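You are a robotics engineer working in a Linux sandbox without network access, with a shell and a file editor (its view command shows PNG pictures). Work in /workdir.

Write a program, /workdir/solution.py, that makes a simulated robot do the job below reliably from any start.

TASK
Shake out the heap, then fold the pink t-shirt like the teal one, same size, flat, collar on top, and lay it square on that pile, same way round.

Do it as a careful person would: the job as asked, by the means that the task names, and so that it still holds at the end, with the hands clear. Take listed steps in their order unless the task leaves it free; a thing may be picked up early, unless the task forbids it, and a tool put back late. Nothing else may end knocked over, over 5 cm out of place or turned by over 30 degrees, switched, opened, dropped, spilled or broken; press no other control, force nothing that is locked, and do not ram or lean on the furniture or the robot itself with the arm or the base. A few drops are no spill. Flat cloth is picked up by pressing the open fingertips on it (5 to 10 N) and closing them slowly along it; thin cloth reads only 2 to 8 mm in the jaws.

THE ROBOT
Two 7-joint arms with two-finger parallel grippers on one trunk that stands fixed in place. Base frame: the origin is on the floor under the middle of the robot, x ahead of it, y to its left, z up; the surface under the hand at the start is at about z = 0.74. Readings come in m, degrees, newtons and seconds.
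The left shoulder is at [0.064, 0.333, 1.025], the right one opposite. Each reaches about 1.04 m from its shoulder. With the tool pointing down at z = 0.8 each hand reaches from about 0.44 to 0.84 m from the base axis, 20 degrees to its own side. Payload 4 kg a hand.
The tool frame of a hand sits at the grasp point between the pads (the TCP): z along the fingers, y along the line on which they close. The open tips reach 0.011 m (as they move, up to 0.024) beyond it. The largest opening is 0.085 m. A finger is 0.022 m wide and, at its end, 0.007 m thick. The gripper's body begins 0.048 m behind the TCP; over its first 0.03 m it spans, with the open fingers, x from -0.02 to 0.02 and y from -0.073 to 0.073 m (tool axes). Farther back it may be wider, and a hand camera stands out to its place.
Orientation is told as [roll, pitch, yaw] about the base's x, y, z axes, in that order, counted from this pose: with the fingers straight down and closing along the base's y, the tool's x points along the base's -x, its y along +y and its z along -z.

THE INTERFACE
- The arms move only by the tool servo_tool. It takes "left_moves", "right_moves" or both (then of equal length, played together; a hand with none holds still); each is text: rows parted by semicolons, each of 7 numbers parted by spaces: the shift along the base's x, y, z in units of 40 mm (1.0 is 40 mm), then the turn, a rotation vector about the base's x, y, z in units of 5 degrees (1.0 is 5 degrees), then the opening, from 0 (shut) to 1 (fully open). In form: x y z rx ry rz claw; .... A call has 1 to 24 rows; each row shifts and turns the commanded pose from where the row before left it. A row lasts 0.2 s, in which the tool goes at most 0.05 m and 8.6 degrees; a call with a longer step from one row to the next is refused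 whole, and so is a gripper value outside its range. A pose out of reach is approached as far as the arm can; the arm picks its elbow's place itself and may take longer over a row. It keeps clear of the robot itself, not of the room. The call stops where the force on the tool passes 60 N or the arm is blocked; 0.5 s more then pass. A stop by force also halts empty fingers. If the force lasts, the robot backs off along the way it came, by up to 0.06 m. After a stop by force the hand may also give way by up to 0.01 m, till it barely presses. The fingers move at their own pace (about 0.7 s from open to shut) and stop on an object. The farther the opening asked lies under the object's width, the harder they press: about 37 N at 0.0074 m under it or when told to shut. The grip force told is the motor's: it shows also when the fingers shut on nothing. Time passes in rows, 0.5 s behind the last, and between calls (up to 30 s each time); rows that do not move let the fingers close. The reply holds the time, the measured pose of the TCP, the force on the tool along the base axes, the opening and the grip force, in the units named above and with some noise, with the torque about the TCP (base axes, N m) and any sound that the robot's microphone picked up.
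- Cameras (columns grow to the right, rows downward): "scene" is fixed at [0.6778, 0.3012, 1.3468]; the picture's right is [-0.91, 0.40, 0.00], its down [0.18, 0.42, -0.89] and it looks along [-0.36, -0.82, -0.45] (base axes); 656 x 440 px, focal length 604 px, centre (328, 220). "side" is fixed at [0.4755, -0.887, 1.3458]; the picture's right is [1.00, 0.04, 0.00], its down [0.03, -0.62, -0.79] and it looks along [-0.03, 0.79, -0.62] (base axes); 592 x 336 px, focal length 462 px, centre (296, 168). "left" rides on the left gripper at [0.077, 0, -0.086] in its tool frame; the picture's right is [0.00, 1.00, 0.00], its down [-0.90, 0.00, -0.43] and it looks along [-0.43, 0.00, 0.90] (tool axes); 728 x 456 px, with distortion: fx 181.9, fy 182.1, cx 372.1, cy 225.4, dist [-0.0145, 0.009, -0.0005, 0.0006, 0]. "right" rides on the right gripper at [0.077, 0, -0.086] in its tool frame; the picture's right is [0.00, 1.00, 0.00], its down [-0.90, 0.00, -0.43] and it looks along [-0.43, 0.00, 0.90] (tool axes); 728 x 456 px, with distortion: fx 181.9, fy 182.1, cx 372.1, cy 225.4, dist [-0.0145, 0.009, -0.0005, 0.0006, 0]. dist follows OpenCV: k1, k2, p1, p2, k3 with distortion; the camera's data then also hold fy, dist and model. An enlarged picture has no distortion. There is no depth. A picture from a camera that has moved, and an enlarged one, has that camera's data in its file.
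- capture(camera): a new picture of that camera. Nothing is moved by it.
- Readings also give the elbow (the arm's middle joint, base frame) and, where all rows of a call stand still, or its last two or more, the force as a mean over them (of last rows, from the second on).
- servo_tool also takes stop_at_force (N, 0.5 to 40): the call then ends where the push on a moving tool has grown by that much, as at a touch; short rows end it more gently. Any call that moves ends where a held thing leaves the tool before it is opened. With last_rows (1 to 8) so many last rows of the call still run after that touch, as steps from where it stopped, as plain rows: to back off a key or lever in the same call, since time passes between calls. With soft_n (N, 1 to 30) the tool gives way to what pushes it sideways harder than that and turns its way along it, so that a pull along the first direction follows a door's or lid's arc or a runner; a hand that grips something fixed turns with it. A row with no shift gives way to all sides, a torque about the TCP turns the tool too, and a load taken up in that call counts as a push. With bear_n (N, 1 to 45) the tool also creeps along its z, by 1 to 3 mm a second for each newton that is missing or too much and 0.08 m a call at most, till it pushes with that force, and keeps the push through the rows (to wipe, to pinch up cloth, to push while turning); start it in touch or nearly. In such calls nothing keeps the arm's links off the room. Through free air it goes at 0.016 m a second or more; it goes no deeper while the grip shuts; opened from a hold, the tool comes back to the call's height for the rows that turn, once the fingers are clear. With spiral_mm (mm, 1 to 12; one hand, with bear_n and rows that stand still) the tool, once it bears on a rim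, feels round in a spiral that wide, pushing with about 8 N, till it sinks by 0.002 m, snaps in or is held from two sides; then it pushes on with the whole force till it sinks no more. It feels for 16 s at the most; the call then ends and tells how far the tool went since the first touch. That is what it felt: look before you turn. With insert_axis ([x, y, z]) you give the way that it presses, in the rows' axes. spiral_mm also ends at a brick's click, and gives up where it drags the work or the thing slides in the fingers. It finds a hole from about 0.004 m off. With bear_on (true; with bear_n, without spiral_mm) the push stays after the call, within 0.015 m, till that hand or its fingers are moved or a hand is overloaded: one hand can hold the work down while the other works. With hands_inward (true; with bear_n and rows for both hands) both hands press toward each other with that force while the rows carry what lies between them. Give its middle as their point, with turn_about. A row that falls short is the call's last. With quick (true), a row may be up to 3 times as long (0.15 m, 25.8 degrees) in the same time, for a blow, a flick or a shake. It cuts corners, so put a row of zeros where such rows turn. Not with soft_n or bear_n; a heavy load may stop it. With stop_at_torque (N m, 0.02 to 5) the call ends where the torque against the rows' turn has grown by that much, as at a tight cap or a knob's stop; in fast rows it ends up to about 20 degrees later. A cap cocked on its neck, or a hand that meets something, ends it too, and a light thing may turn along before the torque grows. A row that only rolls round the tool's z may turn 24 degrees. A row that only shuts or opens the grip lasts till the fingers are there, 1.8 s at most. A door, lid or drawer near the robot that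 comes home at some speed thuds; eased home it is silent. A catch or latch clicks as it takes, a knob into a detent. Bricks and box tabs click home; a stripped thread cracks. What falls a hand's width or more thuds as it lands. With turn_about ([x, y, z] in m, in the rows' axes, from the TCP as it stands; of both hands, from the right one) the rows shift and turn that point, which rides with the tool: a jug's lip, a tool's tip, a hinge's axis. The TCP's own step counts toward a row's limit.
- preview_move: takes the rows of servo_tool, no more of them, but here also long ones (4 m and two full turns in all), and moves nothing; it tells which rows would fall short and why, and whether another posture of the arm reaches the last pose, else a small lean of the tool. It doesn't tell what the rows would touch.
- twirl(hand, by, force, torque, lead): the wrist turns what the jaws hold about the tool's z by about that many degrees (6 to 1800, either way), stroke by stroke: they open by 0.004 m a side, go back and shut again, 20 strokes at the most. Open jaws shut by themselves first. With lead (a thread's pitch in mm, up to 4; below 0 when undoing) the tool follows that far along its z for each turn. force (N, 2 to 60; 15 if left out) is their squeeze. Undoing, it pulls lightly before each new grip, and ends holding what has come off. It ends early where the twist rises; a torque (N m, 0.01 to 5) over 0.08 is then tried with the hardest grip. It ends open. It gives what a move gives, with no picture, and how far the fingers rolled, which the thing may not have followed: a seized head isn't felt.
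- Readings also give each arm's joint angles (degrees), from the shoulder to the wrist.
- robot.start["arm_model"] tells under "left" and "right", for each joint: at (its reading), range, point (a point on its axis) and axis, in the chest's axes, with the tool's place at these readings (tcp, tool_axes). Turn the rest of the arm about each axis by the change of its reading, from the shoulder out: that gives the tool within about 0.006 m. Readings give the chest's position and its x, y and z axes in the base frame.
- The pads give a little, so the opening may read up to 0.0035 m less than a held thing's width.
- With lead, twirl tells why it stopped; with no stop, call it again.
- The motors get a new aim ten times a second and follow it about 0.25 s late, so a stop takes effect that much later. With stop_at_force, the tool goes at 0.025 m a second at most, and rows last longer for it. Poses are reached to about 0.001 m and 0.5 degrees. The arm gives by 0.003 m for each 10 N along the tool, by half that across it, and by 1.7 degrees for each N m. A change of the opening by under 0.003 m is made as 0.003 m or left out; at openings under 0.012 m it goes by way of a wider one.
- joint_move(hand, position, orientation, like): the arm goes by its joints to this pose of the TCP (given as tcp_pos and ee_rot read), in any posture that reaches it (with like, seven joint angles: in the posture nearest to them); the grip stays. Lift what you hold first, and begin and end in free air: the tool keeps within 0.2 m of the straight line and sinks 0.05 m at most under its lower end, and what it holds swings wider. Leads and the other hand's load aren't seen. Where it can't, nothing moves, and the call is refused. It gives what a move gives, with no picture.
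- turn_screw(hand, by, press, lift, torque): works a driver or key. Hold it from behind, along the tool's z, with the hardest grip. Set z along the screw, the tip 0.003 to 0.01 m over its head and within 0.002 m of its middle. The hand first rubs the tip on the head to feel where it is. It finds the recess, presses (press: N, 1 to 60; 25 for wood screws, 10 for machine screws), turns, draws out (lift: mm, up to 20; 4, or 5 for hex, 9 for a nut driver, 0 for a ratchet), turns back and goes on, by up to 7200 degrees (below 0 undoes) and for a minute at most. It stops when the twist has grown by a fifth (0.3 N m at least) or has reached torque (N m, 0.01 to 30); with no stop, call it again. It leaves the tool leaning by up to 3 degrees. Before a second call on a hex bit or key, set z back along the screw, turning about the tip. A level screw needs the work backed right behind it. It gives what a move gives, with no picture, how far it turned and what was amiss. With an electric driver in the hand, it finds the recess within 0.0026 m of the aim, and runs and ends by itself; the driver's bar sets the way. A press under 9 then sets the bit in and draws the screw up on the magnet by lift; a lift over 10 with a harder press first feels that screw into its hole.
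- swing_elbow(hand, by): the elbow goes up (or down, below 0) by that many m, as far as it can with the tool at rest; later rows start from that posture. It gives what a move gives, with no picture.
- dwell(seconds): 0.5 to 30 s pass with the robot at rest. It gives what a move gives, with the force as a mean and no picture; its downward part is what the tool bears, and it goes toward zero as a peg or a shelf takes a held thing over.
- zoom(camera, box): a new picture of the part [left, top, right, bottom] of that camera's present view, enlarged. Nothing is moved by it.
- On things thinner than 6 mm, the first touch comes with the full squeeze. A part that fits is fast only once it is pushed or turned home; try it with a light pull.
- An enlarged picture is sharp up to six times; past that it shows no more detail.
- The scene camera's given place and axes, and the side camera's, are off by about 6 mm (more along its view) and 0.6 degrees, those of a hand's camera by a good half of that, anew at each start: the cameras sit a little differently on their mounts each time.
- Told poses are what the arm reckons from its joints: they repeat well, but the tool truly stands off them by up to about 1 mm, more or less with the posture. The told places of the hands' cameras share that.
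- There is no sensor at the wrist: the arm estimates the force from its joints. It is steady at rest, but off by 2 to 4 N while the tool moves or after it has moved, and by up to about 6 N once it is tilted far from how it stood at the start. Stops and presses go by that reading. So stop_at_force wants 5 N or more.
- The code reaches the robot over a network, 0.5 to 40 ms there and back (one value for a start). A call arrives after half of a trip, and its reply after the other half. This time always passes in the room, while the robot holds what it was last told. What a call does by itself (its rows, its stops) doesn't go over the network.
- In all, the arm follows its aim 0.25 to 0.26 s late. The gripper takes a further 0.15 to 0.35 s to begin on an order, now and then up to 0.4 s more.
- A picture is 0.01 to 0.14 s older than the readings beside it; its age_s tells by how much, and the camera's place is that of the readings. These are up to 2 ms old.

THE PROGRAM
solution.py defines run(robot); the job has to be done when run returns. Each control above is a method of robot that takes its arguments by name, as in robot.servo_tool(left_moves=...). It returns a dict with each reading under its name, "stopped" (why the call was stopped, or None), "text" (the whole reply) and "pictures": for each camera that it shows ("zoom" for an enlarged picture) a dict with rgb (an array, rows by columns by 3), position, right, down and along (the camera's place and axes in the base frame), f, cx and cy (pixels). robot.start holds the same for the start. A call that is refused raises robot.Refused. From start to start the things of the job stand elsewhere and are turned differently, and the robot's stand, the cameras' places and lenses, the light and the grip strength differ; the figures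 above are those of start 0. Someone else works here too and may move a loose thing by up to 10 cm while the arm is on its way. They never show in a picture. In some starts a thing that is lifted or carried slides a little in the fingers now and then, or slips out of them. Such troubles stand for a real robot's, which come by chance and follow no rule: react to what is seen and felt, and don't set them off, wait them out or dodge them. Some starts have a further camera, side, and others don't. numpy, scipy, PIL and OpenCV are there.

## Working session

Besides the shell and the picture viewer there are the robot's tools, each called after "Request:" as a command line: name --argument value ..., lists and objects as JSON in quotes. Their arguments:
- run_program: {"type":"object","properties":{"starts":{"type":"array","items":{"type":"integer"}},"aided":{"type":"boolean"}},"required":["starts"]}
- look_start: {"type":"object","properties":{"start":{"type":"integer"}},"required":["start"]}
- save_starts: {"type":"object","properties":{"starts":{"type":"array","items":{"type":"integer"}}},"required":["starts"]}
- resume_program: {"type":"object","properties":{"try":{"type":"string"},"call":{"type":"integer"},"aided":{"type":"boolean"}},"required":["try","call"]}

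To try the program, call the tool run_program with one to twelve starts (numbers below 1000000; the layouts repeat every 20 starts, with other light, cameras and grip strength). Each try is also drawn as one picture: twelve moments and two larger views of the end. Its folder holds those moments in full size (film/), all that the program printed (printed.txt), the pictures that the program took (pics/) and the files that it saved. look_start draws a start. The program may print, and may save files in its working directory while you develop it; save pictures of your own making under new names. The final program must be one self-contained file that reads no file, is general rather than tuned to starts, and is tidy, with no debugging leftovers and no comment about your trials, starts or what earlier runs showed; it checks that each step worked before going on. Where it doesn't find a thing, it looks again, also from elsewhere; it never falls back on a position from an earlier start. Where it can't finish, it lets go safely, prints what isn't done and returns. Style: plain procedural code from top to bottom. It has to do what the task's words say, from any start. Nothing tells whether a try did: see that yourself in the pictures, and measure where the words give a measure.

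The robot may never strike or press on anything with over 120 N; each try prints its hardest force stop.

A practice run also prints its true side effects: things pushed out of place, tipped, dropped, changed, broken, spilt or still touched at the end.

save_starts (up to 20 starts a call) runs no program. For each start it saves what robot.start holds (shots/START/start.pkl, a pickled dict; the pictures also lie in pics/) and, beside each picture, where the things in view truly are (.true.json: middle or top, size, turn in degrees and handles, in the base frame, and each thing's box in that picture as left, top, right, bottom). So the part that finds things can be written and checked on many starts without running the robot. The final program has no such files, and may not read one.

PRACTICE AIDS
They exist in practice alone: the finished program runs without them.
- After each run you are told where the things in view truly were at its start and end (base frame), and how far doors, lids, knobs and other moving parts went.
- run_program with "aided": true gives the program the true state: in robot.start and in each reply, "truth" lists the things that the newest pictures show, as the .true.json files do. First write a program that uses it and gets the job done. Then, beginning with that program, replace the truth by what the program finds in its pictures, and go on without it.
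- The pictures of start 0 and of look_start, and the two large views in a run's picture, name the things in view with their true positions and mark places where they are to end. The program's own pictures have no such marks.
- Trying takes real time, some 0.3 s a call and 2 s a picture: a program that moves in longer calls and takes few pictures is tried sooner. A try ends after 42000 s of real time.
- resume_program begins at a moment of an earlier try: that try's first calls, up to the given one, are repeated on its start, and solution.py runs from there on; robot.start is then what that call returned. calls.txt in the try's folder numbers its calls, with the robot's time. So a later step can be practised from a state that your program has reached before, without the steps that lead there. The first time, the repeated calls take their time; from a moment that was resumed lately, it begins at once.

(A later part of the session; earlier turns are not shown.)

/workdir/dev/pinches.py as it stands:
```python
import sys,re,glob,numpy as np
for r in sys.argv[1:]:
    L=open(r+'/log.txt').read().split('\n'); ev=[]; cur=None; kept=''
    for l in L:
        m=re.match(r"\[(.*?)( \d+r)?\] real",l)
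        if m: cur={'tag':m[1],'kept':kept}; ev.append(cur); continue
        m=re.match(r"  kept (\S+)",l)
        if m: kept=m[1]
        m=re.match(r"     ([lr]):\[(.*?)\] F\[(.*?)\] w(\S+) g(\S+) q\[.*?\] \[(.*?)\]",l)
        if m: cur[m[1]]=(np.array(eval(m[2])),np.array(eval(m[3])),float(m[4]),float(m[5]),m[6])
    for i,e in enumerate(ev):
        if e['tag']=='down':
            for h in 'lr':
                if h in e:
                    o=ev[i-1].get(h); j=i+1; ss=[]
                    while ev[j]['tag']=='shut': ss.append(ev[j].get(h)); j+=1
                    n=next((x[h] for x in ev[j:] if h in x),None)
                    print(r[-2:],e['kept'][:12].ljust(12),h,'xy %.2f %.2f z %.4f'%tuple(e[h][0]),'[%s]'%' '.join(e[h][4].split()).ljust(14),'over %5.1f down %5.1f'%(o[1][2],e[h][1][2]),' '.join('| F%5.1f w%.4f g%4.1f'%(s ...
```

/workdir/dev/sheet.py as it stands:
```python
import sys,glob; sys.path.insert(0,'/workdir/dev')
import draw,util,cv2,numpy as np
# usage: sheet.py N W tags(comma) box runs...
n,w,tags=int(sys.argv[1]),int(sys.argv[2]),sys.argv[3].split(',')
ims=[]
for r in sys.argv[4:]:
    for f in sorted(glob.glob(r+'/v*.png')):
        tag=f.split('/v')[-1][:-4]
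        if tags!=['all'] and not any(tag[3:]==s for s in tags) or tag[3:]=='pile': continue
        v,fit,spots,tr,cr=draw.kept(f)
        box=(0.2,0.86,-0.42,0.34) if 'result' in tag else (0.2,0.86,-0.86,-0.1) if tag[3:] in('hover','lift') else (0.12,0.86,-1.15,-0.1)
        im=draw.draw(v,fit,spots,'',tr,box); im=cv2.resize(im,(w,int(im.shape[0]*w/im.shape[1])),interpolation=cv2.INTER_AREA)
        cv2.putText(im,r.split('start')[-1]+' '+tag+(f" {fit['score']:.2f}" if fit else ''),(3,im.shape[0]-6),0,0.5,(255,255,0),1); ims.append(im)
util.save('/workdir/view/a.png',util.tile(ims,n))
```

Request:
run_program --starts '[36,37,38,39,40,41,42,43,44,45,46,47]' --aided true

```text
start 36: the program ran to its end; ended at 398 s after 256 calls; force stops 0; side effects: none; picture: runs/022_start36/film.png
truly, at the start (base frame, m): pink t-shirt middle [0.561, -0.417, 0.783], its own corners (two of the hem, then the upper outer ends) [[0.478, -0.336, 0.742], [0.51, -0.392, 0.741], [0.473, -0.514, 0.751], [0.484, -0.424, 0.741]], the middle of its top edge [0.597, -0.484, 0.763], 13% lying open; folded teal t-shirt middle [0.508, 0.05, 0.769], turned -89.0 degrees; folded grey t-shirt middle [0.525, 0.055, 0.749], turned -91.0 degrees
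truly, at the end (base frame, m): pink t-shirt middle [0.457, 0.058, 0.792], its own corners (two of the hem, then the upper outer ends) [[0.468, 0.051, 0.787], [0.613, -0.079, 0.783], [0.515, 0.109, 0.798], [0.472, 0.05, 0.78]], the middle of its top edge [0.661, 0.06, 0.781], 31% lying open; folded teal t-shirt middle [0.508, 0.05, 0.769], turned -89.0 degrees; folded grey t-shirt middle [0.525, 0.055, 0.749], turned -91.0 degrees
truly, parts that move: light switch rocker turns from -7 (shut) to 7 (open) degrees: 7 at the start, 7 to 7 on the way, 7 at the end
On the pile: it is not square on the pile; it is too wide or narrow; it is too long or short; a part sticks out or is missing; it is creased
Traceback (most recent call last):
  File "solution.py", line 1268, in run
    late(10800)  #D
    ~~~~^^^^^^^
  File "solution.py", line 52, in late
    if time.time() - now["t0"] > limit: raise TimeoutError("late")  #D
                                        ^^^^^^^^^^^^^^^^^^^^^^^^^^
TimeoutError: late

Not done: it is not square on the pile

start 37: the program ran to its end; ended at 404 s after 252 calls; force stops 0; side effects: none; picture: runs/022_start37/film.png
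truly, at the start (base frame, m): pink t-shirt middle [0.57, -0.42, 0.783], its own corners (two of the hem, then the upper outer ends) [[0.562, -0.305, 0.742], [0.548, -0.368, 0.741], [0.439, -0.434, 0.751], [0.508, -0.374, 0.741]], the middle of its top edge [0.552, -0.495, 0.763], 13% lying open; folded teal t-shirt middle [0.578, 0.038, 0.769], turned -88.0 degrees; folded grey t-shirt middle [0.595, 0.044, 0.749], turned -91.0 degrees
truly, at the end (base frame, m): pink t-shirt middle [0.541, 0.045, 0.792], its own corners (two of the hem, then the upper outer ends) [[0.608, 0.043, 0.785], [0.702, -0.083, 0.781], [0.617, 0.126, 0.806], [0.579, 0.018, 0.78]], the middle of its top edge [0.724, 0.051, 0.781], 30% lying open; folded teal t-shirt middle [0.578, 0.038, 0.769], turned -88.0 degrees
truly, parts that move: light switch rocker turns from -7 (shut) to 7 (open) degrees: 7 at the start, 7 to 7 on the way, 7 at the end
On the pile: it is not square on the pile; it is too wide or narrow; a part sticks out or is missing; it is creased
Traceback (most recent call last):
  File "solution.py", line 1268, in run
    late(10800)  #D
    ~~~~^^^^^^^
  File "solution.py", line 52, in late
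    if time.time() - now["t0"] > limit: raise TimeoutError("late")  #D
                                        ^^^^^^^^^^^^^^^^^^^^^^^^^^
TimeoutError: late

Not done: it is not square on the pile

start 38: the program ran to its end; ended at 328 s after 225 calls; force stops 0; side effects: none; picture: runs/022_start38/film.png
truly, at the start (base frame, m): pink t-shirt middle [0.558, -0.427, 0.781], its own corners (two of the hem, then the upper outer ends) [[0.677, -0.349, 0.742], [0.571, -0.439, 0.741], [0.551, -0.312, 0.743], [0.662, -0.422, 0.741]], the middle of its top edge [0.462, -0.53, 0.749], 13% lying open; folded teal t-shirt middle [0.54, -0.057, 0.769], turned -73.0 degrees; folded grey t-shirt middle [0.551, -0.049, 0.749], turned -75.0 degrees
truly, at the end (base frame, m): pink t-shirt middle [0.487, -0.06, 0.792], its own corners (two of the hem, then the upper outer ends) [[0.479, -0.136, 0.781], [0.678, -0.119, 0.781], [0.545, 0.001, 0.79], [0.5, -0.094, 0.78]], the middle of its top edge [0.68, -0.007, 0.781], 29% lying open; folded teal t-shirt middle [0.54, -0.057, 0.769], turned -73.0 degrees
On the pile: it is not square on the pile; it is too wide or narrow; it is too long or short; a part sticks out or is missing
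On the pile: it is not square on the pile; it is too wide or narrow; it is too long or short; a part sticks out or is missing; it is creased
Traceback (most recent call last):
  File "solution.py", line 1273, in run
    pair = open_further()
  File "solution.py", line 953, in open_further
    late(7000)  #D
    ~~~~^^^^^^
  File "solution.py", line 52, in late
    if time.time() - now["t0"] > limit: raise TimeoutError("late")  #D
                                        ^^^^^^^^^^^^^^^^^^^^^^^^^^
TimeoutError: late

Not done: it is not square on the pile; it is too wide or narrow; it is too long or short; a part sticks out or is missing; it is creased

start 39: the program ran to its end; ended at 371 s after 235 calls; force stops 0; side effects: none; picture: runs/022_start39/film.png
truly, at the start (base frame, m): pink t-shirt middle [0.569, -0.44, 0.783], its own corners (two of the hem, then the upper outer ends) [[0.685, -0.431, 0.742], [0.622, -0.418, 0.741], [0.555, -0.309, 0.751], [0.615, -0.377, 0.741]], the middle of its top edge [0.495, -0.422, 0.763], 13% lying open; folded teal t-shirt middle [0.511, 0.013, 0.769], turned -92.0 degrees; folded grey t-shirt middle [0.528, 0.014, 0.749], turned -95.0 degrees
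truly, at the end (base frame, m): pink t-shirt middle [0.462, 0.007, 0.787], its own corners (two of the hem, then the upper outer ends) [[0.536, 0.06, 0.782], [0.62, -0.105, 0.781], [0.542, 0.064, 0.794], [0.442, -0.004, 0.78]], the middle of its top edge [0.655, 0.017, 0.782], 33% lying open; folded teal t-shirt middle [0.511, 0.013, 0.769], turned -92.0 degrees; folded grey t-shirt middle [0.528, 0.014, 0.749], turned -95.0 degrees
truly, parts that move: light switch rocker turns from -7 (shut) to 7 (open) degrees: 7 at the start, 7 to 7 on the way, 7 at the end
On the pile: it is not square on the pile; it is too wide or narrow; it is too long or short; a part sticks out or is missing; the collar is not on top in the middle; it is creased
Traceback (most recent call last):
  File "solution.py", line 1268, in run
    late(10800)  #D
    ~~~~^^^^^^^
  File "solution.py", line 52, in late
    if time.time() - now["t0"] > limit: raise TimeoutError("late")  #D
                                        ^^^^^^^^^^^^^^^^^^^^^^^^^^
TimeoutError: late

Not done: it is not square on the pile

start 40: the program ran to its end; ended at 361 s after 221 calls; force stops 0; side effects: none; picture: runs/022_start40/film.png
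truly, at the start (base frame, m): pink t-shirt middle [0.567, -0.441, 0.783], its own corners (two of the hem, then the upper outer ends) [[0.682, -0.456, 0.742], [0.623, -0.431, 0.741], [0.58, -0.311, 0.751], [0.625, -0.389, 0.741]], the middle of its top edge [0.498, -0.409, 0.763], 13% lying open; folded teal t-shirt middle [0.568, -0.032, 0.769], turned -89.0 degrees; folded grey t-shirt middle [0.585, -0.027, 0.749], turned -92.0 degrees
truly, at the end (base frame, m): pink t-shirt middle [0.565, -0.517, 0.749], its own corners (two of the hem, then the upper outer ends) [[0.671, -0.862, 0.742], [0.391, -0.856, 0.745], [0.604, -0.325, 0.757], [0.745, -0.4, 0.741]], the middle of its top edge [0.514, -0.23, 0.746], 62% lying open; folded teal t-shirt middle [0.568, -0.032, 0.769], turned -89.0 degrees
Looking again, because the collar does not lie in the middle
Looking again, because the collar does not lie in the middle
Looking again, because the collar does not lie in the middle
 open_further
    keep("tip" if doubt > 2.2 else "hem", seen, fit if crease else None, [spot]); late(7500)  #D
                                                                                  ~~~~^^^^^^
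  File "solution.py", line 52, in late
    if time.time() - now["t0"] > limit: raise TimeoutError("late")  #D
                                        ^^^^^^^^^^^^^^^^^^^^^^^^^^
TimeoutError: late

Not done: the shirt is not folded

start 41: the program ran to its end; ended at 310 s after 216 calls; force stops 0; side effects: none; picture: runs/022_start41/film.png
truly, at the start (base frame, m): pink t-shirt middle [0.562, -0.433, 0.781], its own corners (two of the hem, then the upper outer ends) [[0.425, -0.475, 0.742], [0.552, -0.418, 0.741], [0.535, -0.546, 0.743], [0.46, -0.408, 0.741]], the middle of its top edge [0.682, -0.362, 0.749], 13% lying open; folded teal t-shirt middle [0.497, -0.03, 0.769], turned -98.0 degrees; folded grey t-shirt middle [0.513, -0.03, 0.749], turned -101.0 degrees
truly, at the end (base frame, m): pink t-shirt middle [0.446, -0.014, 0.791], its own corners (two of the hem, then the upper outer ends) [[0.396, -0.037, 0.784], [0.598, -0.159, 0.782], [0.556, -0.015, 0.796], [0.433, -0.003, 0.78]], the middle of its top edge [0.645, -0.046, 0.781], 32% lying open; folded teal t-shirt middle [0.507, -0.037, 0.769], turned -103.0 degrees; folded grey t-shirt middle [0.521, -0.033, 0.749], turned -105.0 degrees
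On the pile: it is not square on the pile; it is too wide or narrow; a part sticks out or is missing; the collar is not on top in the middle; it is creased
On the pile: it is not square on the pile; it is too wide or narrow; it is too long or short; a part sticks out or is missing; it is creased
Traceback (most recent call last):
  File "solution.py", line 1273, in run
    pair = open_further()
  File "solution.py", line 953, in open_further
    late(7000)  #D
    ~~~~^^^^^^
  File "solution.py", line 52, in late
    if time.time() - now["t0"] > limit: raise TimeoutError("late")  #D
                                        ^^^^^^^^^^^^^^^^^^^^^^^^^^
TimeoutError: late

Not done: it is not square on the pile; it is too wide or narrow; it is too long or short; a part sticks out or is missing; it is creased

start 42: the program ran to its end; ended at 330 s after 233 calls; force stops 0; side effects: none; picture: runs/022_start42/film.png
truly, at the start (base frame, m): pink t-shirt middle [0.562, -0.433, 0.781], its own corners (two of the hem, then the upper outer ends) [[0.425, -0.474, 0.742], [0.552, -0.418, 0.741], [0.535, -0.545, 0.743], [0.46, -0.408, 0.741]], the middle of its top edge [0.682, -0.362, 0.749], 13% lying open; folded teal t-shirt middle [0.552, -0.091, 0.769], turned -67.0 degrees; folded grey t-shirt middle [0.562, -0.088, 0.749], turned -70.0 degrees
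truly, at the end (base frame, m): pink t-shirt middle [0.5, -0.098, 0.79], its own corners (two of the hem, then the upper outer ends) [[0.44, -0.152, 0.784], [0.687, -0.129, 0.783], [0.588, -0.032, 0.792], [0.533, -0.108, 0.78]], the middle of its top edge [0.707, -0.038, 0.781], 32% lying open; folded teal t-shirt middle [0.553, -0.091, 0.769], turned -67.0 degrees
truly, parts that move: light switch rocker turns from -7 (shut) to 7 (open) degrees: 7 at the start, 7 to 7 on the way, 7 at the end
On the pile: it is not square on the pile; it is too wide or narrow; it is too long or short; a part sticks out or is missing; it is creased
On the pile: it is not square on the pile; it is too wide or narrow; it is too long or short; a part sticks out or is missing; it is creased
Traceback (most recent call last):
  File "solution.py", line 1273, in run
    pair = open_further()
  File "solution.py", line 953, in open_further
    late(7000)  #D
    ~~~~^^^^^^
  File "solution.py", line 52, in late
    if time.time() - now["t0"] > limit: raise TimeoutError("late")  #D
                                        ^^^^^^^^^^^^^^^^^^^^^^^^^^
TimeoutError: late

Not done: it is not square on the pile; it is too wide or narrow; it is too long or short; a part sticks out or is missing; it is creased

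start 43: the program ran to its end; ended at 392 s after 264 calls; force stops 0; side effects: none; picture: runs/022_start43/film.png
truly, at the start (base frame, m): pink t-shirt middle [0.547, -0.435, 0.783], its own corners (two of the hem, then the upper outer ends) [[0.511, -0.545, 0.742], [0.547, -0.492, 0.741], [0.673, -0.472, 0.751], [0.587, -0.501, 0.741]], the middle of its top edge [0.593, -0.373, 0.763], 13% lying open; folded teal t-shirt middle [0.526, -0.01, 0.769], turned -104.0 degrees; folded grey t-shirt middle [0.541, -0.004, 0.749], turned -107.0 degrees
truly, at the end (base frame, m): pink t-shirt middle [0.483, 0.009, 0.791], its own corners (two of the hem, then the upper outer ends) [[0.491, -0.003, 0.787], [0.61, -0.125, 0.781], [0.59, 0.008, 0.788], [0.495, -0.003, 0.78]], the middle of its top edge [0.677, -0.065, 0.781], 32% lying open; folded teal t-shirt middle [0.526, -0.01, 0.769], turned -104.0 degrees
On the pile: it is too wide or narrow; it is too long or short; a part sticks out or is missing; it is creased
On the pile: it is not square on the pile; it is too wide or narrow; it is too long or short; a part sticks out or is missing; it is creased
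Traceback (most recent call last):
  File "solution.py", line 1273, in run
    pair = open_further()
  File "solution.py", line 953, in open_further
    late(7000)  #D
    ~~~~^^^^^^
  File "solution.py", line 52, in late
    if time.time() - now["t0"] > limit: raise TimeoutError("late")  #D
                                        ^^^^^^^^^^^^^^^^^^^^^^^^^^
TimeoutError: late

Not done: it is not square on the pile; it is too wide or narrow; it is too long or short; a part sticks out or is missing; it is creased

start 44: the program ran to its end; ended at 366 s after 253 calls; force stops 0; side effects: none; picture: runs/022_start44/film.png
truly, at the start (base frame, m): pink t-shirt middle [0.563, -0.432, 0.781], its own corners (two of the hem, then the upper outer ends) [[0.469, -0.539, 0.742], [0.547, -0.424, 0.741], [0.6, -0.541, 0.743], [0.464, -0.464, 0.741]], the middle of its top edge [0.628, -0.307, 0.749], 13% lying open; folded teal t-shirt middle [0.497, -0.068, 0.769], turned -70.0 degrees; folded grey t-shirt middle [0.508, -0.062, 0.749], turned -73.0 degrees
truly, at the end (base frame, m): pink t-shirt middle [0.45, -0.071, 0.79], its own corners (two of the hem, then the upper outer ends) [[0.443, -0.114, 0.784], [0.632, -0.118, 0.783], [0.541, -0.011, 0.793], [0.467, -0.077, 0.78]], the middle of its top edge [0.66, -0.022, 0.781], 32% lying open; folded teal t-shirt middle [0.497, -0.068, 0.769], turned -70.0 degrees; folded grey t-shirt middle [0.508, -0.062, 0.749], turned -73.0 degrees
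On the pile: it is not square on the pile; it is too wide or narrow; a part sticks out or is missing; it is creased
On the pile: it is not square on the pile; it is too wide or narrow; it is too long or short; a part sticks out or is missing; it is creased
Traceback (most recent call last):
  File "solution.py", line 1273, in run
    pair = open_further()
  File "solution.py", line 953, in open_further
    late(7000)  #D
    ~~~~^^^^^^
  File "solution.py", line 52, in late
    if time.time() - now["t0"] > limit: raise TimeoutError("late")  #D
                                        ^^^^^^^^^^^^^^^^^^^^^^^^^^
TimeoutError: late

Not done: it is not square on the pile; it is too wide or narrow; it is too long or short; a part sticks out or is missing; it is creased

start 45: the program ran to its end; ended at 390 s after 266 calls; force stops 0; side effects: none; picture: runs/022_start45/film.png
truly, at the start (base frame, m): pink t-shirt middle [0.55, -0.438, 0.783], its own corners (two of the hem, then the upper outer ends) [[0.55, -0.554, 0.742], [0.568, -0.492, 0.741], [0.681, -0.434, 0.751], [0.609, -0.489, 0.741]], the middle of its top edge [0.573, -0.365, 0.763], 13% lying open; folded teal t-shirt middle [0.526, -0.003, 0.769], turned -83.0 degrees; folded grey t-shirt middle [0.54, 0.01, 0.749], turned -86.0 degrees
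truly, at the end (base frame, m): pink t-shirt middle [0.493, 0.001, 0.791], its own corners (two of the hem, then the upper outer ends) [[0.561, 0.017, 0.781], [0.659, -0.084, 0.781], [0.561, 0.042, 0.797], [0.521, -0.006, 0.784]], the middle of its top edge [0.688, 0.01, 0.781], 32% lying open; folded teal t-shirt middle [0.526, -0.003, 0.769], turned -83.0 degrees; folded grey t-shirt middle [0.54, 0.01, 0.749], turned -86.0 degrees
On the pile: it is not square on the pile; it is too wide or narrow; it is too long or short; a part sticks out or is missing
On the pile: it is not square on the pile; it is too wide or narrow; a part sticks out or is missing
Traceback (most recent call last):
  File "solution.py", line 1273, in run
    pair = open_further()
  File "solution.py", line 953, in open_further
    late(7000)  #D
    ~~~~^^^^^^
  File "solution.py", line 52, in late
    if time.time() - now["t0"] > limit: raise TimeoutError("late")  #D
                                        ^^^^^^^^^^^^^^^^^^^^^^^^^^
TimeoutError: late

Not done: it is not square on the pile; it is too wide or narrow; a part sticks out or is missing

start 46: the program ran to its end; ended at 313 s after 173 calls; force stops 0; side effects: none; picture: runs/022_start46/film.png
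truly, at the start (base frame, m): pink t-shirt middle [0.557, -0.432, 0.781], its own corners (two of the hem, then the upper outer ends) [[0.524, -0.293, 0.742], [0.572, -0.423, 0.741], [0.446, -0.398, 0.743], [0.588, -0.332, 0.741]], the middle of its top edge [0.62, -0.556, 0.749], 13% lying open; folded teal t-shirt middle [0.488, 0.023, 0.769], turned -92.0 degrees; folded grey t-shirt middle [0.505, 0.024, 0.749], turned -94.0 degrees
truly, at the end (base frame, m): pink t-shirt middle [0.6, -0.481, 0.751], its own corners (two of the hem, then the upper outer ends) [[0.699, -0.857, 0.757], [0.404, -0.698, 0.752], [0.467, -0.226, 0.756], [0.474, -0.47, 0.741]], the middle of its top edge [0.669, -0.222, 0.772], 47% lying open; folded teal t-shirt middle [0.488, 0.023, 0.769], turned -92.0 degrees; folded grey t-shirt middle [0.505, 0.024, 0.749], turned -94.0 degrees
n
    pair = open_further()
  File "solution.py", line 967, in open_further
    keep("side", seen, fit, [p[0] for p in pair]); late(8800)  #D
                                                   ~~~~^^^^^^
  File "solution.py", line 52, in late
    if time.time() - now["t0"] > limit: raise TimeoutError("late")  #D
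                                        ^^^^^^^^^^^^^^^^^^^^^^^^^^
TimeoutError: late

Not done: the shirt is not folded

start 47: the program ran to its end; ended at 280 s after 156 calls; force stops 0; side effects: none; picture: runs/022_start47/film.png
truly, at the start (base frame, m): pink t-shirt middle [0.568, -0.419, 0.783], its own corners (two of the hem, then the upper outer ends) [[0.535, -0.308, 0.742], [0.536, -0.372, 0.741], [0.443, -0.46, 0.751], [0.497, -0.387, 0.741]], the middle of its top edge [0.566, -0.495, 0.763], 13% lying open; folded teal t-shirt middle [0.425, -0.076, 0.769], turned -94.0 degrees; folded grey t-shirt middle [0.442, -0.078, 0.749], turned -96.0 degrees
truly, at the end (base frame, m): pink t-shirt middle [0.499, -0.668, 0.745], its own corners (two of the hem, then the upper outer ends) [[0.677, -0.247, 0.753], [0.432, -0.572, 0.741], [0.574, -1.051, 0.749], [0.214, -0.52, 0.741]], the middle of its top edge [0.331, -0.875, 0.742], 64% lying open; folded teal t-shirt middle [0.425, -0.076, 0.769], turned -94.0 degrees; folded grey t-shirt middle [0.442, -0.078, 0.749], turned -96.0 degrees
 open_further
    keep("tip" if doubt > 2.2 else "hem", seen, fit if crease else None, [spot]); late(7500)  #D
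                                                                                  ~~~~^^^^^^
  File "solution.py", line 52, in late
    if time.time() - now["t0"] > limit: raise TimeoutError("late")  #D
                                        ^^^^^^^^^^^^^^^^^^^^^^^^^^
TimeoutError: late

Not done: the shirt is not folded
```

```bash
cd /workdir; python3 dev/res.py 5 380 runs/022_start*; grep -n "  result \|first fold\|  collar \|package\|NOTE\|TROUBLE\|again" runs/022_start*/log.txt | sed 's/{.*//; s/runs.022_start//; s/.log.txt//' | cut -c1-200
```

```text
36:380:  collar 0.695 (0.019-0.119j) 4.297 true 0.119
36:381:  first fold: length 0.686
36:408:  NOTE short 0.091
36:420:  collar 0.726 (0.019-0.137j) 3.581 true 0.136
36:421:  package: length 0.352 short 0.091 spot -0.138 hem off 0.018
36:439:  again ['right']
36:450:  again ['right']
36:505:  result [-0.01   0.042  0.025  0.025] sides [-0.017 -0.018] [0.014 0.02 ] out 0.051 -0.017 turn -3.565 collar 0.883 -0.009 1.0 creased 0.065 ['it is not square on the pile', 'it is too wide or
37:376:  collar 0.795 (0.022-0.113j) 3.581 true 0.117
37:377:  first fold: length 0.686
37:404:  NOTE short 0.076
37:416:  collar 0.763 (0.017-0.131j) -0.573 true 0.135
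37:417:  package: length 0.359 short 0.076 spot -0.127 hem off 0.018
37:435:  again ['right']
37:492:  result [-0.011  0.029  0.021  0.019] sides [-0.021 -0.   ] [0.015 0.016] out 0.039 -0.014 turn -1.655 collar 0.748 -0.008 0.933 creased 0.039 ['it is not square on the pile', 'it is too wide 
38:259:  collar 0.785 (0.022-0.121j) 2.149 true 0.128
38:260:  first fold: length 0.694
38:287:  NOTE short 0.074
38:299:  collar 0.807 (0.023-0.141j) -1.003 true 0.147
38:300:  package: length 0.345 short 0.074 spot -0.093 hem off 0.013
38:362:  result [-0.008  0.03   0.025  0.017] sides [-0.027 -0.027] [0.012 0.012] out 0.043 -0.008 turn 0.509 collar 0.83 -0.004 1.0 creased 0.008 ['it is not square on the pile', 'it is too wide or n
38:374:[lift again 9r] real 350 sim 304.9 (+4.6)  
38:416:  result [-0.007  0.051  0.001  0.03 ] sides [0.003 0.003] [0.002 0.03 ] out 0.045 -0.025 turn 3.438 collar 0.84 -0.001 1.0 creased 0.028 ['it is not square on the pile', 'it is too wide or nar
39:339:  collar 0.747 (0.024-0.122j) 3.295 true 0.128
39:340:  first fold: length 0.678
39:367:  NOTE short 0.091
39:379:  collar 0.736 (0.018-0.137j) 0.859 true 0.14
39:380:  package: length 0.36 short 0.091 spot -0.119 hem off 0.009
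39:398:  again ['right']
39:409:  again ['right']
39:466:  result [-0.004  0.029  0.034  0.02 ] sides [-0.02  -0.038] [0.006 0.024] out 0.06 -0.026 turn 3.438 collar 0.862 0.028 1.0 creased 0.017 ['it is not square on the pile', 'it is too wide or na
40:215:  collar 0.781 (0.012-0.1j) 6.303 true 0.105
40:216:TROUBLE the collar does not lie in the middle
40:316:  collar 0.808 (0.01-0.099j) 4.154 true 0.107
40:317:TROUBLE the collar does not lie in the middle
40:417:  collar 0.578 (0.001-0.092j) -5.013 true 0.098
40:418:TROUBLE the collar does not lie in the middle
41:226:  collar 0.703 (0.026-0.128j) 6.589 true 0.126
41:227:  first fold: length 0.682
41:254:  NOTE short 0.091
41:266:  collar 0.721 (0.017-0.152j) 2.865 true 0.148
41:267:  package: length 0.357 short 0.091 spot -0.136 hem off 0.023
41:285:  again ['right']
41:296:  again ['right']
41:351:  result [-0.011  0.033  0.025  0.018] sides [-0.014 -0.026] [0.006 0.019] out 0.056 -0.019 turn 6.239 collar 0.763 0.03 1.0 creased 0.034 ['it is not square on the pile', 'it is too wide or na
41:363:[lift again 9r] real 390 sim 284.1 (+4.8)  
41:405:  result [-0.002  0.054  0.021  0.034] sides [-0.019 -0.027] [-0.004  0.026] out 0.071 -0.011 turn 6.366 collar 0.749 -0.004 0.817 creased 0.028 ['it is not square on the pile', 'it is too wide
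42:284:  collar 0.817 (0.023-0.117j) 4.727 true 0.119
42:285:  first fold: length 0.689
42:312:  NOTE short 0.081
42:324:  collar 0.799 (0.024-0.134j) 1.146 true 0.134
42:325:  package: length 0.365 short 0.081 spot -0.121 hem off 0.013
42:389:  result [0.014 0.019 0.022 0.013] sides [-0.023 -0.018] [0.008 0.014] out 0.035 -0.008 turn 2.037 collar 0.877 0.005 1.0 creased 0.017 ['it is not square on the pile', 'it is too wide or narro
42:401:[lift again 9r] real 325 sim 307.6 (+3.7)  
42:443:  result [0.006 0.046 0.001 0.052] sides [0.    0.002] [-0.006  0.04 ] out 0.058 -0.017 turn -0.382 collar 0.88 -0.007 0.933 creased 0.021 ['it is not square on the pile', 'it is too wide or na
43:114:  again ['right']
43:350:  collar 0.724 (0.014-0.13j) 1.719 true 0.125
43:351:  first fold: length 0.682
43:378:  NOTE short 0.082
43:390:  collar 0.698 (0.008-0.144j) -2.865 true 0.14
43:391:  package: length 0.358 short 0.082 spot -0.084 hem off 0.009
43:455:  result [0.015 0.017 0.018 0.012] sides [-0.013 -0.019] [0.006 0.007] out 0.037 -0.014 turn -2.037 collar 0.866 -0.005 1.0 creased 0.016 ['it is too wide or narrow', 'it is too long or short',
43:467:[lift again 9r] real 267 sim 368.8 (+3.5)  
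43:509:  result [0.006 0.027 0.015 0.046] sides [-0.015 -0.005] [0.006 0.04 ] out 0.057 -0.016 turn -1.273 collar 0.897 -0.0 1.0 creased 0.014 ['it is not square on the pile', 'it is too wide or narro
44:321:  collar 0.778 (0.022-0.119j) 3.008 true 0.128
44:322:  first fold: length 0.692
44:349:  NOTE short 0.081
44:361:  collar 0.836 (0.025-0.122j) 3.008 true 0.132
44:362:  package: length 0.369 short 0.081 spot -0.106 hem off 0.005
44:430:  result [-0.001  0.022  0.014  0.017] sides [-0.013 -0.014] [0.014 0.013] out 0.033 -0.01 turn -0.382 collar 0.707 0.022 1.0 creased 0.029 ['it is not square on the pile', 'it is too wide or n
44:442:[lift again 9r] real 273 sim 343.5 (+3.7)  
44:484:  result [0.001 0.037 0.005 0.031] sides [-0.004 -0.011] [0.003 0.033] out 0.047 -0.01 turn 2.546 collar 0.603 -0.013 0.991 creased 0.013 ['it is not square on the pile', 'it is too wide or nar
45:350:  collar 0.763 (0.02-0.121j) 3.724 true 0.127
45:351:  first fold: length 0.694
45:378:  NOTE short 0.085
45:390:  collar 0.752 (0.021-0.128j) 1.719 true 0.133
45:391:  package: length 0.367 short 0.085 spot -0.09 hem off 0.003
45:459:  result [0.004 0.024 0.011 0.023] sides [-0.011 -0.014] [0.022 0.015] out 0.039 -0.009 turn -0.127 collar 0.815 -0.006 1.0 creased 0.009 ['it is not square on the pile', 'it is too wide or nar
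45:471:[lift again 9r] real 206 sim 367.4 (+3.7)  
45:513:  result [0.007 0.015 0.01  0.032] sides [-0.009  0.001] [0.013 0.034] out 0.044 -0.015 turn -0.255 collar 0.862 0.004 1.0 creased 0.002 ['it is not square on the pile', 'it is too wide or narr
46:118:  again ['right']
46:255:  again ['left']
46:262:  again ['left']
```

View /workdir/view/a.png

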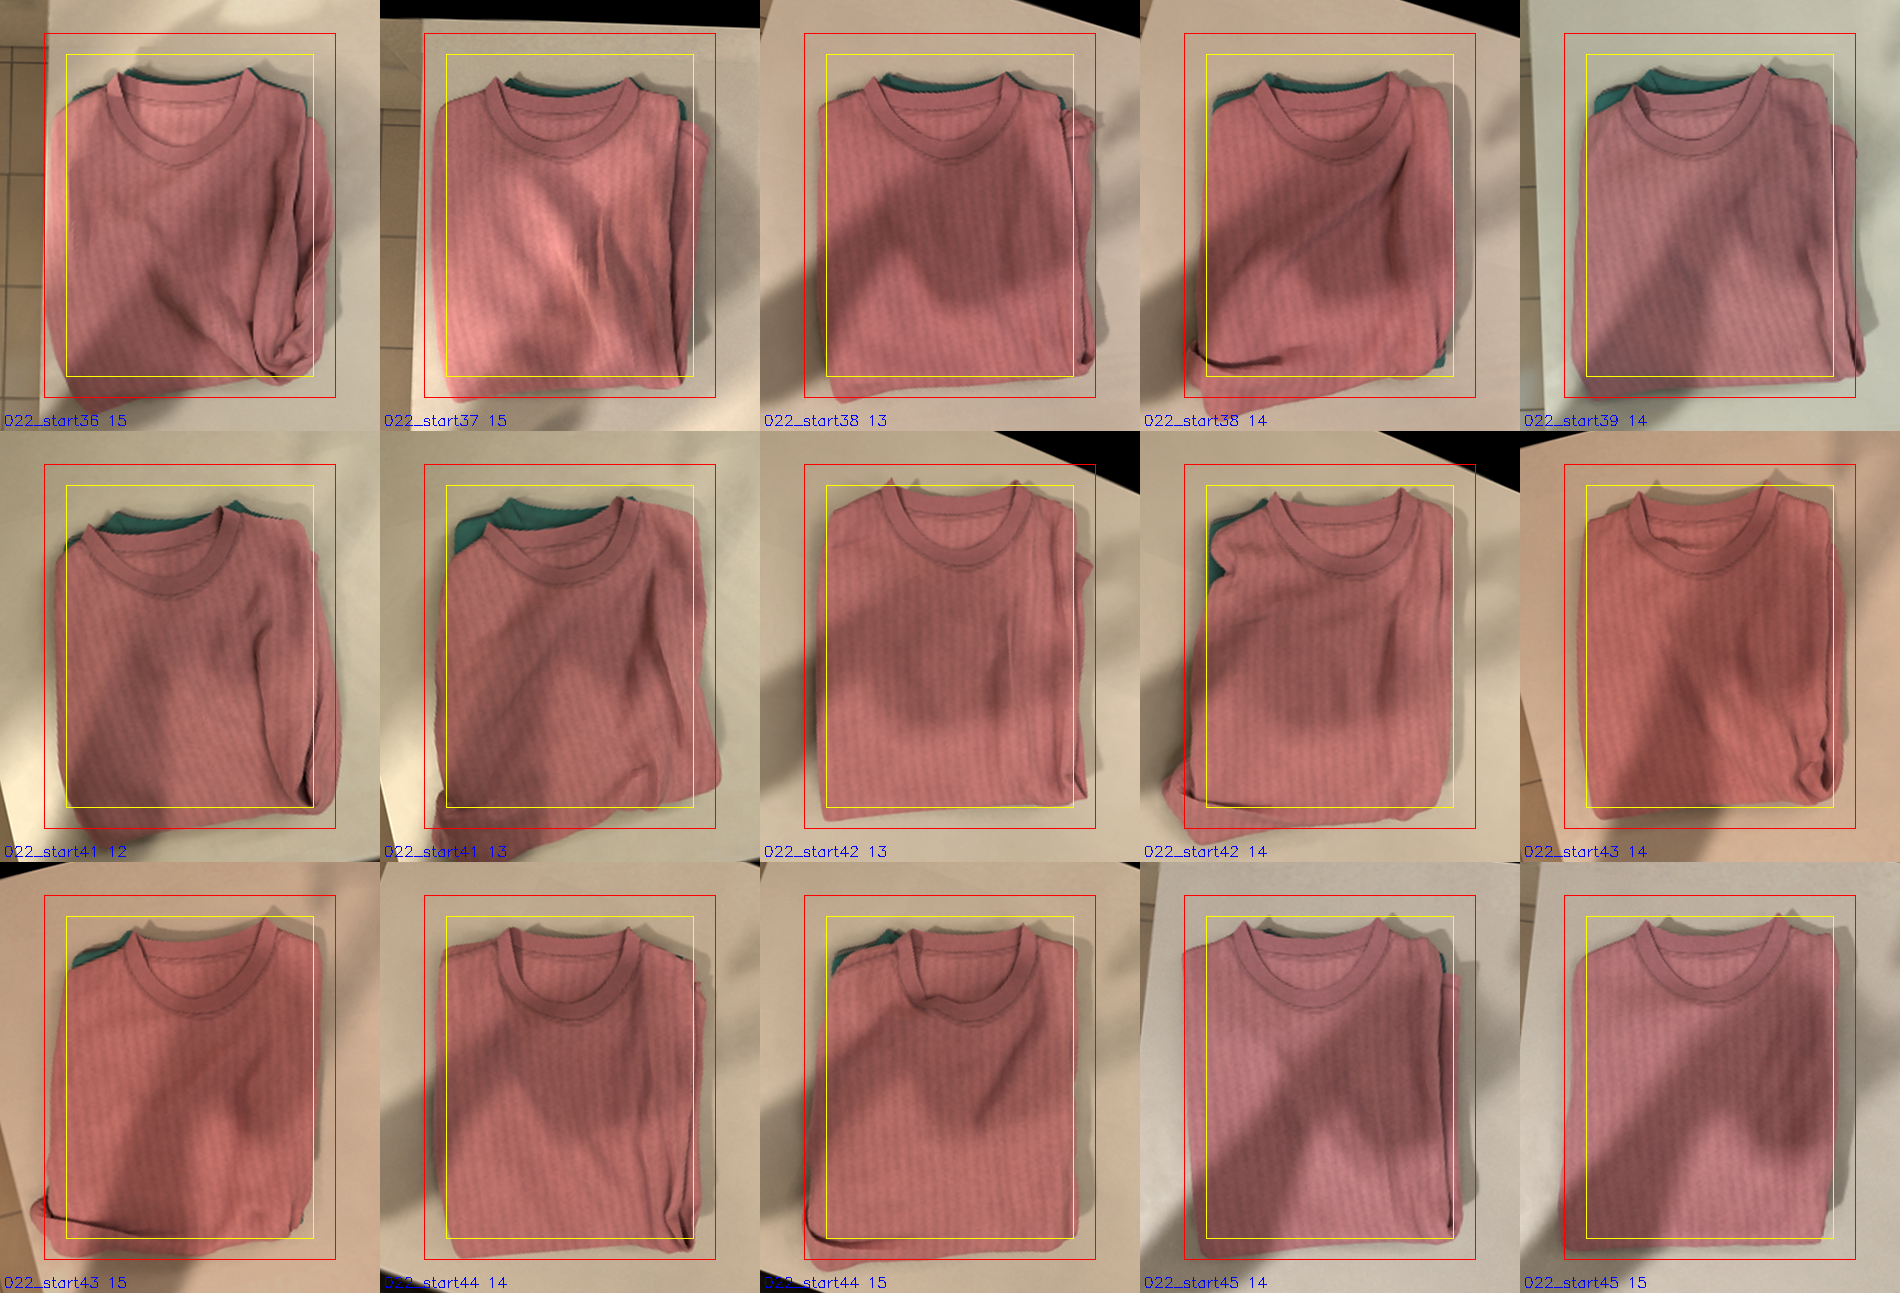

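```bash
cd /workdir; python3 dev/pinches.py runs/022_start* | grep "lift\|result\|fold_side" | cut -c1-200; cat dev/tagpics.py dev/flap.py
```

```text
36 09_fold_side l xy 0.56 -0.25 z 0.7665 [-89. 18. 0.   ] over  -1.5 down   4.2 | F  5.4 w0.0035 g33.9 next w0.0035 g33.3
36 09_fold_side r xy 0.55 -0.86 z 0.7655 [-91. 5. 0.    ] over   1.3 down   3.1 | F  5.2 w0.0038 g 5.0 next w0.0035 g 3.4
36 14_lift      l xy 0.39 -0.24 z 0.7640 [74. 0. 0.     ] over  -2.5 down   8.2 | F 13.6 w0.0064 g18.6 | F 13.9 w0.0064 g18.0 | F 10.4 w0.0064 g17.9 next w0.0051 g33.8
36 14_lift      r xy 0.38 -0.48 z 0.7626 [86. 0. 0.     ] over  -0.9 down  10.1 | F 17.1 w0.0221 g26.1 | F 14.6 w0.0221 g25.6 | F 12.9 w0.0211 g23.8 next w0.0602 g 0.2
36 14_lift      r xy 0.38 -0.48 z 0.7570 [86. 0. 0.     ] over   0.4 down  19.9 | F 32.9 w0.0390 g14.5 | F 33.8 w0.0317 g21.2 | F 31.2 w0.0294 g21.9 next w0.0592 g 0.1
36 14_lift      r xy 0.39 -0.48 z 0.7632 [86. 0. 0.     ] over  -2.0 down   2.6 | F 15.8 w0.0141 g12.6 next w0.0070 g26.8
37 09_fold_side l xy 0.52 -0.24 z 0.7652 [-83. 7. 0.    ] over   1.8 down   6.0 | F  5.1 w0.0088 g 1.3 next w0.0028 g34.8
37 09_fold_side r xy 0.59 -0.86 z 0.7662 [-83. 11. 0.   ] over   0.0 down   6.0 | F  6.1 w0.0084 g 1.9 next w0.0052 g 4.9
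37 14_lift      l xy 0.40 -0.22 z 0.7634 [72. 0. 0.     ] over  -0.7 down   7.6 | F 13.8 w0.0072 g15.2 | F 13.2 w0.0072 g14.9 | F 11.9 w0.0072 g15.2 next w0.0064 g12.2
37 14_lift      r xy 0.37 -0.49 z 0.7625 [84. 0. 0.     ] over  -1.7 down  10.3 | F 18.9 w0.0240 g17.5 | F 14.4 w0.0228 g25.7 | F 10.4 w0.0228 g25.4 next w0.0596 g 0.1
37 14_lift      r xy 0.38 -0.49 z 0.7630 [84. 0. 0.     ] over   0.4 down   6.0 | F 10.2 w0.0308 g 5.1 | F 18.4 w0.0080 g13.9 next w0.0060 g25.1
38 07_fold_side l xy 0.54 -0.33 z 0.7671 [-80. 24. 0.   ] over   2.0 down   3.5 | F  4.8 w0.0053 g 2.9 next w0.0028 g36.8
38 07_fold_side r xy 0.62 -0.94 z 0.7674 [-78. 28. 0.   ] over  -1.5 down   6.7 | F  5.4 w0.0037 g13.5 next w0.0037 g12.7
38 12_lift      l xy 0.37 -0.32 z 0.7650 [78. -5. 0.    ] over   3.9 down   8.5 | F 13.3 w0.0071 g22.6 next w0.0059 g22.8
38 12_lift      r xy 0.37 -0.58 z 0.7632 [90. 0. 0.     ] over   2.1 down  12.6 | F 27.7 w0.0084 g30.0 next w0.0077 g27.0
38 13_result    l xy 0.67 -0.13 z 0.8080 [15. 16. -5.   ] over   2.2 down  11.5 | F 12.9 w0.0059 g26.1 next w0.0056 g24.1
38 13_result    r xy 0.42 -0.20 z 0.8043 [18. 0. 0.     ] over   0.6 down  17.8 | F 28.8 w0.0084 g36.4 next w0.0081 g35.0
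39 08_fold_side l xy 0.51 -0.24 z 0.7658 [-83. 7. 0.    ] over  -1.0 down   4.1 | F  3.9 w0.0040 g 7.9 next w0.0040 g 7.1
39 08_fold_side r xy 0.58 -0.85 z 0.7649 [-83. 7. 0.    ] over  -0.1 down   5.2 | F  5.5 w0.0048 g 8.1 next w0.0040 g20.9
39 13_lift      l xy 0.40 -0.25 z 0.7632 [73. 0. 0.     ] over  -0.2 down   8.6 | F 12.2 w0.0092 g14.4 | F 12.2 w0.0089 g14.9 | F 11.0 w0.0084 g14.5 next w0.0076 g12.9
39 13_lift      r xy 0.37 -0.51 z 0.7596 [85. 0. 0.     ] over  -0.4 down   7.8 | F 15.8 w0.0384 g 7.7 | F 15.1 w0.0283 g11.7 | F 12.7 w0.0281 g10.8 next w0.0600 g 0.1
39 13_lift      r xy 0.38 -0.51 z 0.7578 [85. 0. 0.     ] over   1.4 down  21.6 | F 24.7 w0.0532 g10.1 | F 23.2 w0.0499 g10.2 | F 22.3 w0.0499 g10.0 next w0.0595 g 0.0
39 13_lift      r xy 0.40 -0.51 z 0.7611 [85. 0. 0.     ] over  -1.0 down   7.0 | F 17.8 w0.0211 g 8.5 | F 17.8 w0.0124 g18.4 next w0.0120 g17.7
40 06_fold_side l xy 0.49 -0.25 z 0.7647 [-79. 3. 0.    ] over  -1.0 down   4.2 | F  3.9 w0.0041 g14.6 next w0.0037 g26.5
40 06_fold_side r xy 0.61 -0.86 z 0.7675 [-77. 14. 0.   ] over  -0.9 down   5.9 | F  6.7 w0.0037 g 9.2 next w0.0037 g 8.7
40 09_fold_side l xy 0.53 -0.25 z 0.7655 [-83. 10. 0.   ] over  -0.5 down   6.0 | F  4.9 w0.0054 g 3.8 next w0.0031 g27.1
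40 09_fold_side r xy 0.60 -0.87 z 0.7671 [-82. 15. 0.   ] over   0.3 down   8.0 | F  5.5 w0.0082 g 2.3 next w0.0020 g26.7
40 12_fold_side l xy 0.48 -0.28 z 0.7652 [-79. 8. 0.    ] over   1.8 down   4.0 | F  4.5 w0.0044 g 3.3 next w0.0041 g 2.8
40 12_fold_side r xy 0.59 -0.84 z 0.7660 [-79. 8. 0.    ] over   0.1 down   5.2 | F  4.6 w0.0041 g 7.6 next w0.0041 g 9.4
41 06_fold_side l xy 0.51 -0.27 z 0.7660 [-85. 10. 0.   ] over  -0.1 down   6.3 | F  7.3 w0.0032 g14.6 next w0.0028 g29.9
41 06_fold_side r xy 0.56 -0.87 z 0.7657 [-85. 8. 0.    ] over   1.4 down   5.7 | F  4.4 w0.0039 g 5.2 next w0.0039 g 4.9
41 11_lift      l xy 0.41 -0.26 z 0.7642 [71. 0. 0.     ] over   0.6 down  10.3 | F 14.1 w0.0076 g17.3 | F 12.6 w0.0076 g16.8 | F 11.6 w0.0076 g17.7 next w0.0069 g15.5
41 11_lift      r xy 0.38 -0.50 z 0.7618 [83. 0. 0.     ] over   0.2 down  10.0 | F 15.1 w0.0248 g21.8 | F 15.1 w0.0248 g21.6 | F 13.7 w0.0244 g20.8 next w0.0600 g 0.1
41 11_lift      r xy 0.38 -0.50 z 0.7568 [83. 0. 0.     ] over   1.0 down  15.0 | F 18.4 w0.0552 g 9.0 | F 25.6 w0.0476 g11.5 | F 24.5 w0.0347 g 9.3 next w0.0589 g 0.1
41 11_lift      r xy 0.40 -0.50 z 0.7643 [83. 0. 0.     ] over  -0.2 down   5.2 | F 18.0 w0.0131 g19.6 next w0.0099 g24.6
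41 12_result    l xy 0.57 -0.16 z 0.8030 [-8. 4. -1.    ] over   0.0 down   9.3 | F 12.0 w0.0064 g16.7 next w0.0053 g29.5
41 12_result    r xy 0.33 -0.11 z 0.8029 [-8. 0. 0.     ] over  -1.0 down  19.5 | F 33.4 w0.0163 g22.9 next w0.0092 g28.7
42 07_fold_side l xy 0.55 -0.36 z 0.7660 [-79. 33. 0.   ] over  -2.7 down   3.6 | F  2.5 w0.0036 g 7.9 next w0.0036 g 8.7
42 07_fold_side r xy 0.61 -0.97 z 0.7670 [-77. 33. 0.   ] over   0.3 down   5.7 | F  5.3 w0.0040 g 7.9 next w0.0040 g 7.6
42 12_lift      l xy 0.33 -0.35 z 0.7632 [72. -8. 0.    ] over   0.0 down   6.3 | F 10.1 w0.0257 g 5.6 | F 10.0 w0.0092 g22.3 | F  8.6 w0.0092 g22.5 next w0.0083 g20.2
42 12_lift      r xy 0.30 -0.61 z 0.7619 [84. 0. 0.     ] over  -0.6 down   8.9 | F 14.1 w0.0370 g 8.8 | F 22.5 w0.0205 g14.9 | F 25.2 w0.0089 g22.6 next w0.0073 g20.6
42 13_result    l xy 0.69 -0.15 z 0.8065 [17. 22. -8.   ] over  -1.2 down  10.3 | F  9.6 w0.0079 g19.5 next w0.0073 g21.4
42 13_result    r xy 0.44 -0.25 z 0.8035 [23. 0. 0.     ] over   0.4 down  18.3 | F 25.9 w0.0168 g10.7 next w0.0063 g17.8
43 08_fold_side l xy 0.55 -0.26 z 0.7650 [-84. 15. 0.   ] over  -0.1 down   8.8 | F  9.8 w0.0160 g 3.2 | F  8.2 w0.0036 g20.2 next w0.0032 g24.3
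43 08_fold_side r xy 0.61 -0.88 z 0.7684 [-82. 19. 0.   ] over   1.4 down   7.9 | F  6.8 w0.0040 g10.8 | F  5.3 w0.0032 g23.7 next w0.0032 g23.8
43 13_lift      l xy 0.41 -0.29 z 0.7670 [78. -2. 0.    ] over   1.3 down   9.1 | F 10.3 w0.0320 g 3.0 | F 11.1 w0.0092 g23.7 | F 10.6 w0.0092 g23.9 next w0.0084 g22.1
43 13_lift      r xy 0.40 -0.55 z 0.7606 [90. 0. 0.     ] over   0.7 down   6.2 | F 14.1 w0.0280 g12.7 | F 23.1 w0.0184 g16.2 | F 23.3 w0.0080 g15.2 next w0.0076 g14.2
43 14_result    l xy 0.60 -0.14 z 0.8029 [-13. 4. -0.   ] over  -0.7 down   7.9 | F 11.5 w0.0088 g23.8 next w0.0072 g19.6
43 14_result    r xy 0.35 -0.07 z 0.8040 [-13. 0. 0.    ] over   0.1 down  19.3 | F 28.1 w0.0124 g23.6 next w0.0108 g19.4
44 08_fold_side l xy 0.54 -0.35 z 0.7672 [-80. 28. 0.   ] over  -1.8 down   8.6 | F  8.7 w0.0031 g18.9 next w0.0027 g36.8
44 08_fold_side r xy 0.61 -0.96 z 0.7655 [-78. 29. 0.   ] over  -2.7 down   3.4 | F  4.0 w0.0092 g 1.5 next w0.0031 g37.1
44 13_lift      l xy 0.37 -0.33 z 0.7639 [73. -7. 0.    ] over   2.2 down  11.7 | F 15.6 w0.0065 g24.7 | F 14.2 w0.0065 g24.0 | F 12.5 w0.0065 g24.2 next w0.0061 g22.6
44 13_lift      r xy 0.34 -0.60 z 0.7616 [85. 0. 0.     ] over  -0.6 down   9.6 | F 21.4 w0.0235 g27.3 | F 21.5 w0.0218 g24.4 | F 26.9 w0.0065 g25.1 next w0.0061 g24.2
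44 14_result    l xy 0.63 -0.13 z 0.8053 [19. 9. -3.    ] over   4.1 down  10.8 | F 13.9 w0.0177 g 5.8 next w0.0068 g28.6
44 14_result    r xy 0.37 -0.22 z 0.8021 [20. 0. 0.     ] over   0.2 down  16.5 | F 30.7 w0.0088 g35.3 next w0.0082 g32.5
45 08_fold_side l xy 0.54 -0.25 z 0.7662 [-84. 12. 0.   ] over   3.8 down   6.3 | F  7.8 w0.0046 g 9.0 next w0.0042 g21.8
45 08_fold_side r xy 0.59 -0.87 z 0.7663 [-83. 14. 0.   ] over   6.2 down   3.6 | F  5.6 w0.0034 g 7.8 next w0.0030 g 6.6
45 13_lift      l xy 0.40 -0.28 z 0.7643 [76. 0. 0.     ] over  -1.0 down   8.8 | F 13.2 w0.0148 g 8.6 | F 13.0 w0.0084 g16.0 | F 11.3 w0.0084 g16.2 next w0.0072 g14.1
45 13_lift      r xy 0.39 -0.55 z 0.7631 [88. 0. 0.     ] over  -0.5 down   9.7 | F 15.8 w0.0338 g 9.1 | F 17.8 w0.0255 g12.0 | F 26.1 w0.0118 g11.8 next w0.0072 g19.9
45 14_result    l xy 0.64 -0.09 z 0.8033 [8. 5. -1.     ] over   0.6 down  13.0 | F 17.8 w0.0122 g18.9 next w0.0084 g21.2
45 14_result    r xy 0.38 -0.12 z 0.8034 [8. 0. 0.      ] over  -0.3 down  13.4 | F 22.0 w0.0118 g19.4 next w0.0091 g17.3
import sys; sys.path.insert(0,'/workdir/dev')
import util,cv2,numpy as np
# usage: tagpics.py N W cam tags(comma) crop(l,t,r,b or -) runs...
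n,w,cam,tags=int(sys.argv[1]),int(sys.argv[2]),sys.argv[3],sys.argv[4].split(',')
ims=[]
for r in sys.argv[6:]:
    for f,tag,t in util.pics(r):
        if tag.replace(' ','_') in tags and cam in f.split('/')[-1]:
            im=cv2.imread(f)[...,::-1]
            if sys.argv[5]!='-': l,t_,rr,b=map(int,sys.argv[5].split(',')); im=im[t_:b,l:rr]
            im=np.clip(im*(200/np.percentile(im,92)),0,255).astype(np.uint8)
            im=cv2.resize(im,(w,int(im.shape[0]*w/im.shape[1])),interpolation=cv2.INTER_CUBIC)
            ims.append(util.label(im,r.split('/')[-1]+' '+tag))
util.save('/workdir/view/a.png',util.tile(ims,n))
import sys,glob,re; sys.path.insert(0,'/workdir/dev')
import util,cv2,numpy as np
ims=[]; W=480; S=W/0.5
for r in sys.argv[2:]:
    log=open(r+'/log.txt').read()
    m=re.findall(r"  pile \((.*?)\) (\S+) (\S+) (\S+)",log)[-1]; mid=complex(m[0]); ax=np.exp(1j*np.radians(float(m[1])))
    for f,tag,t in util.pics(r):
        if tag in sys.argv[1].replace('_',' ').split(',') and 'scene' not in f:
            c=util.load(f); H=int(0.5*S); u,w=np.meshgrid(np.arange(W),np.arange(H)); z=mid+ax*((H/2-w)/S+1j*(W/2-u)/S)
            uv=np.nan_to_num(util.project(c,np.dstack([z.real,z.imag,np.full(z.shape,0.783)])),nan=-9).astype(np.float32)
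            im=cv2.remap(c['rgb'],uv[...,0],uv[...,1],cv2.INTER_CUBIC); im=np.clip(im*(200/np.percentile(im,92)),0,255).astype(np.uint8)
            cv2.rectangle(im,(int(W/2-.143*S),int(H/2-.183*S)),(int(W/2+.143*S),int(H/2+.183*S)),(255,255,0),1)
            for p in (t or {}).get('own_corners',[]):
                q=(complex(*p[:2])-mid)/ax
                if p[2]<0.82: cv2.circle(im,(int(W/2-q.imag*S),int(H/2-q.real*S)),3,(0,0,255),-1)
            ims.append(util.label(im,r.split('/')[-1]+' '+tag+' '+f.split('_')[-1][:-4]))
util.save('/workdir/view/a.png',util.tile(ims,4))
```

```bash
cd /workdir; python3 dev/sheet.py 6 320 half,lift runs/022_start{36,37,38,39,41,42,43,44,45,40}
```

```text
(no output)
```

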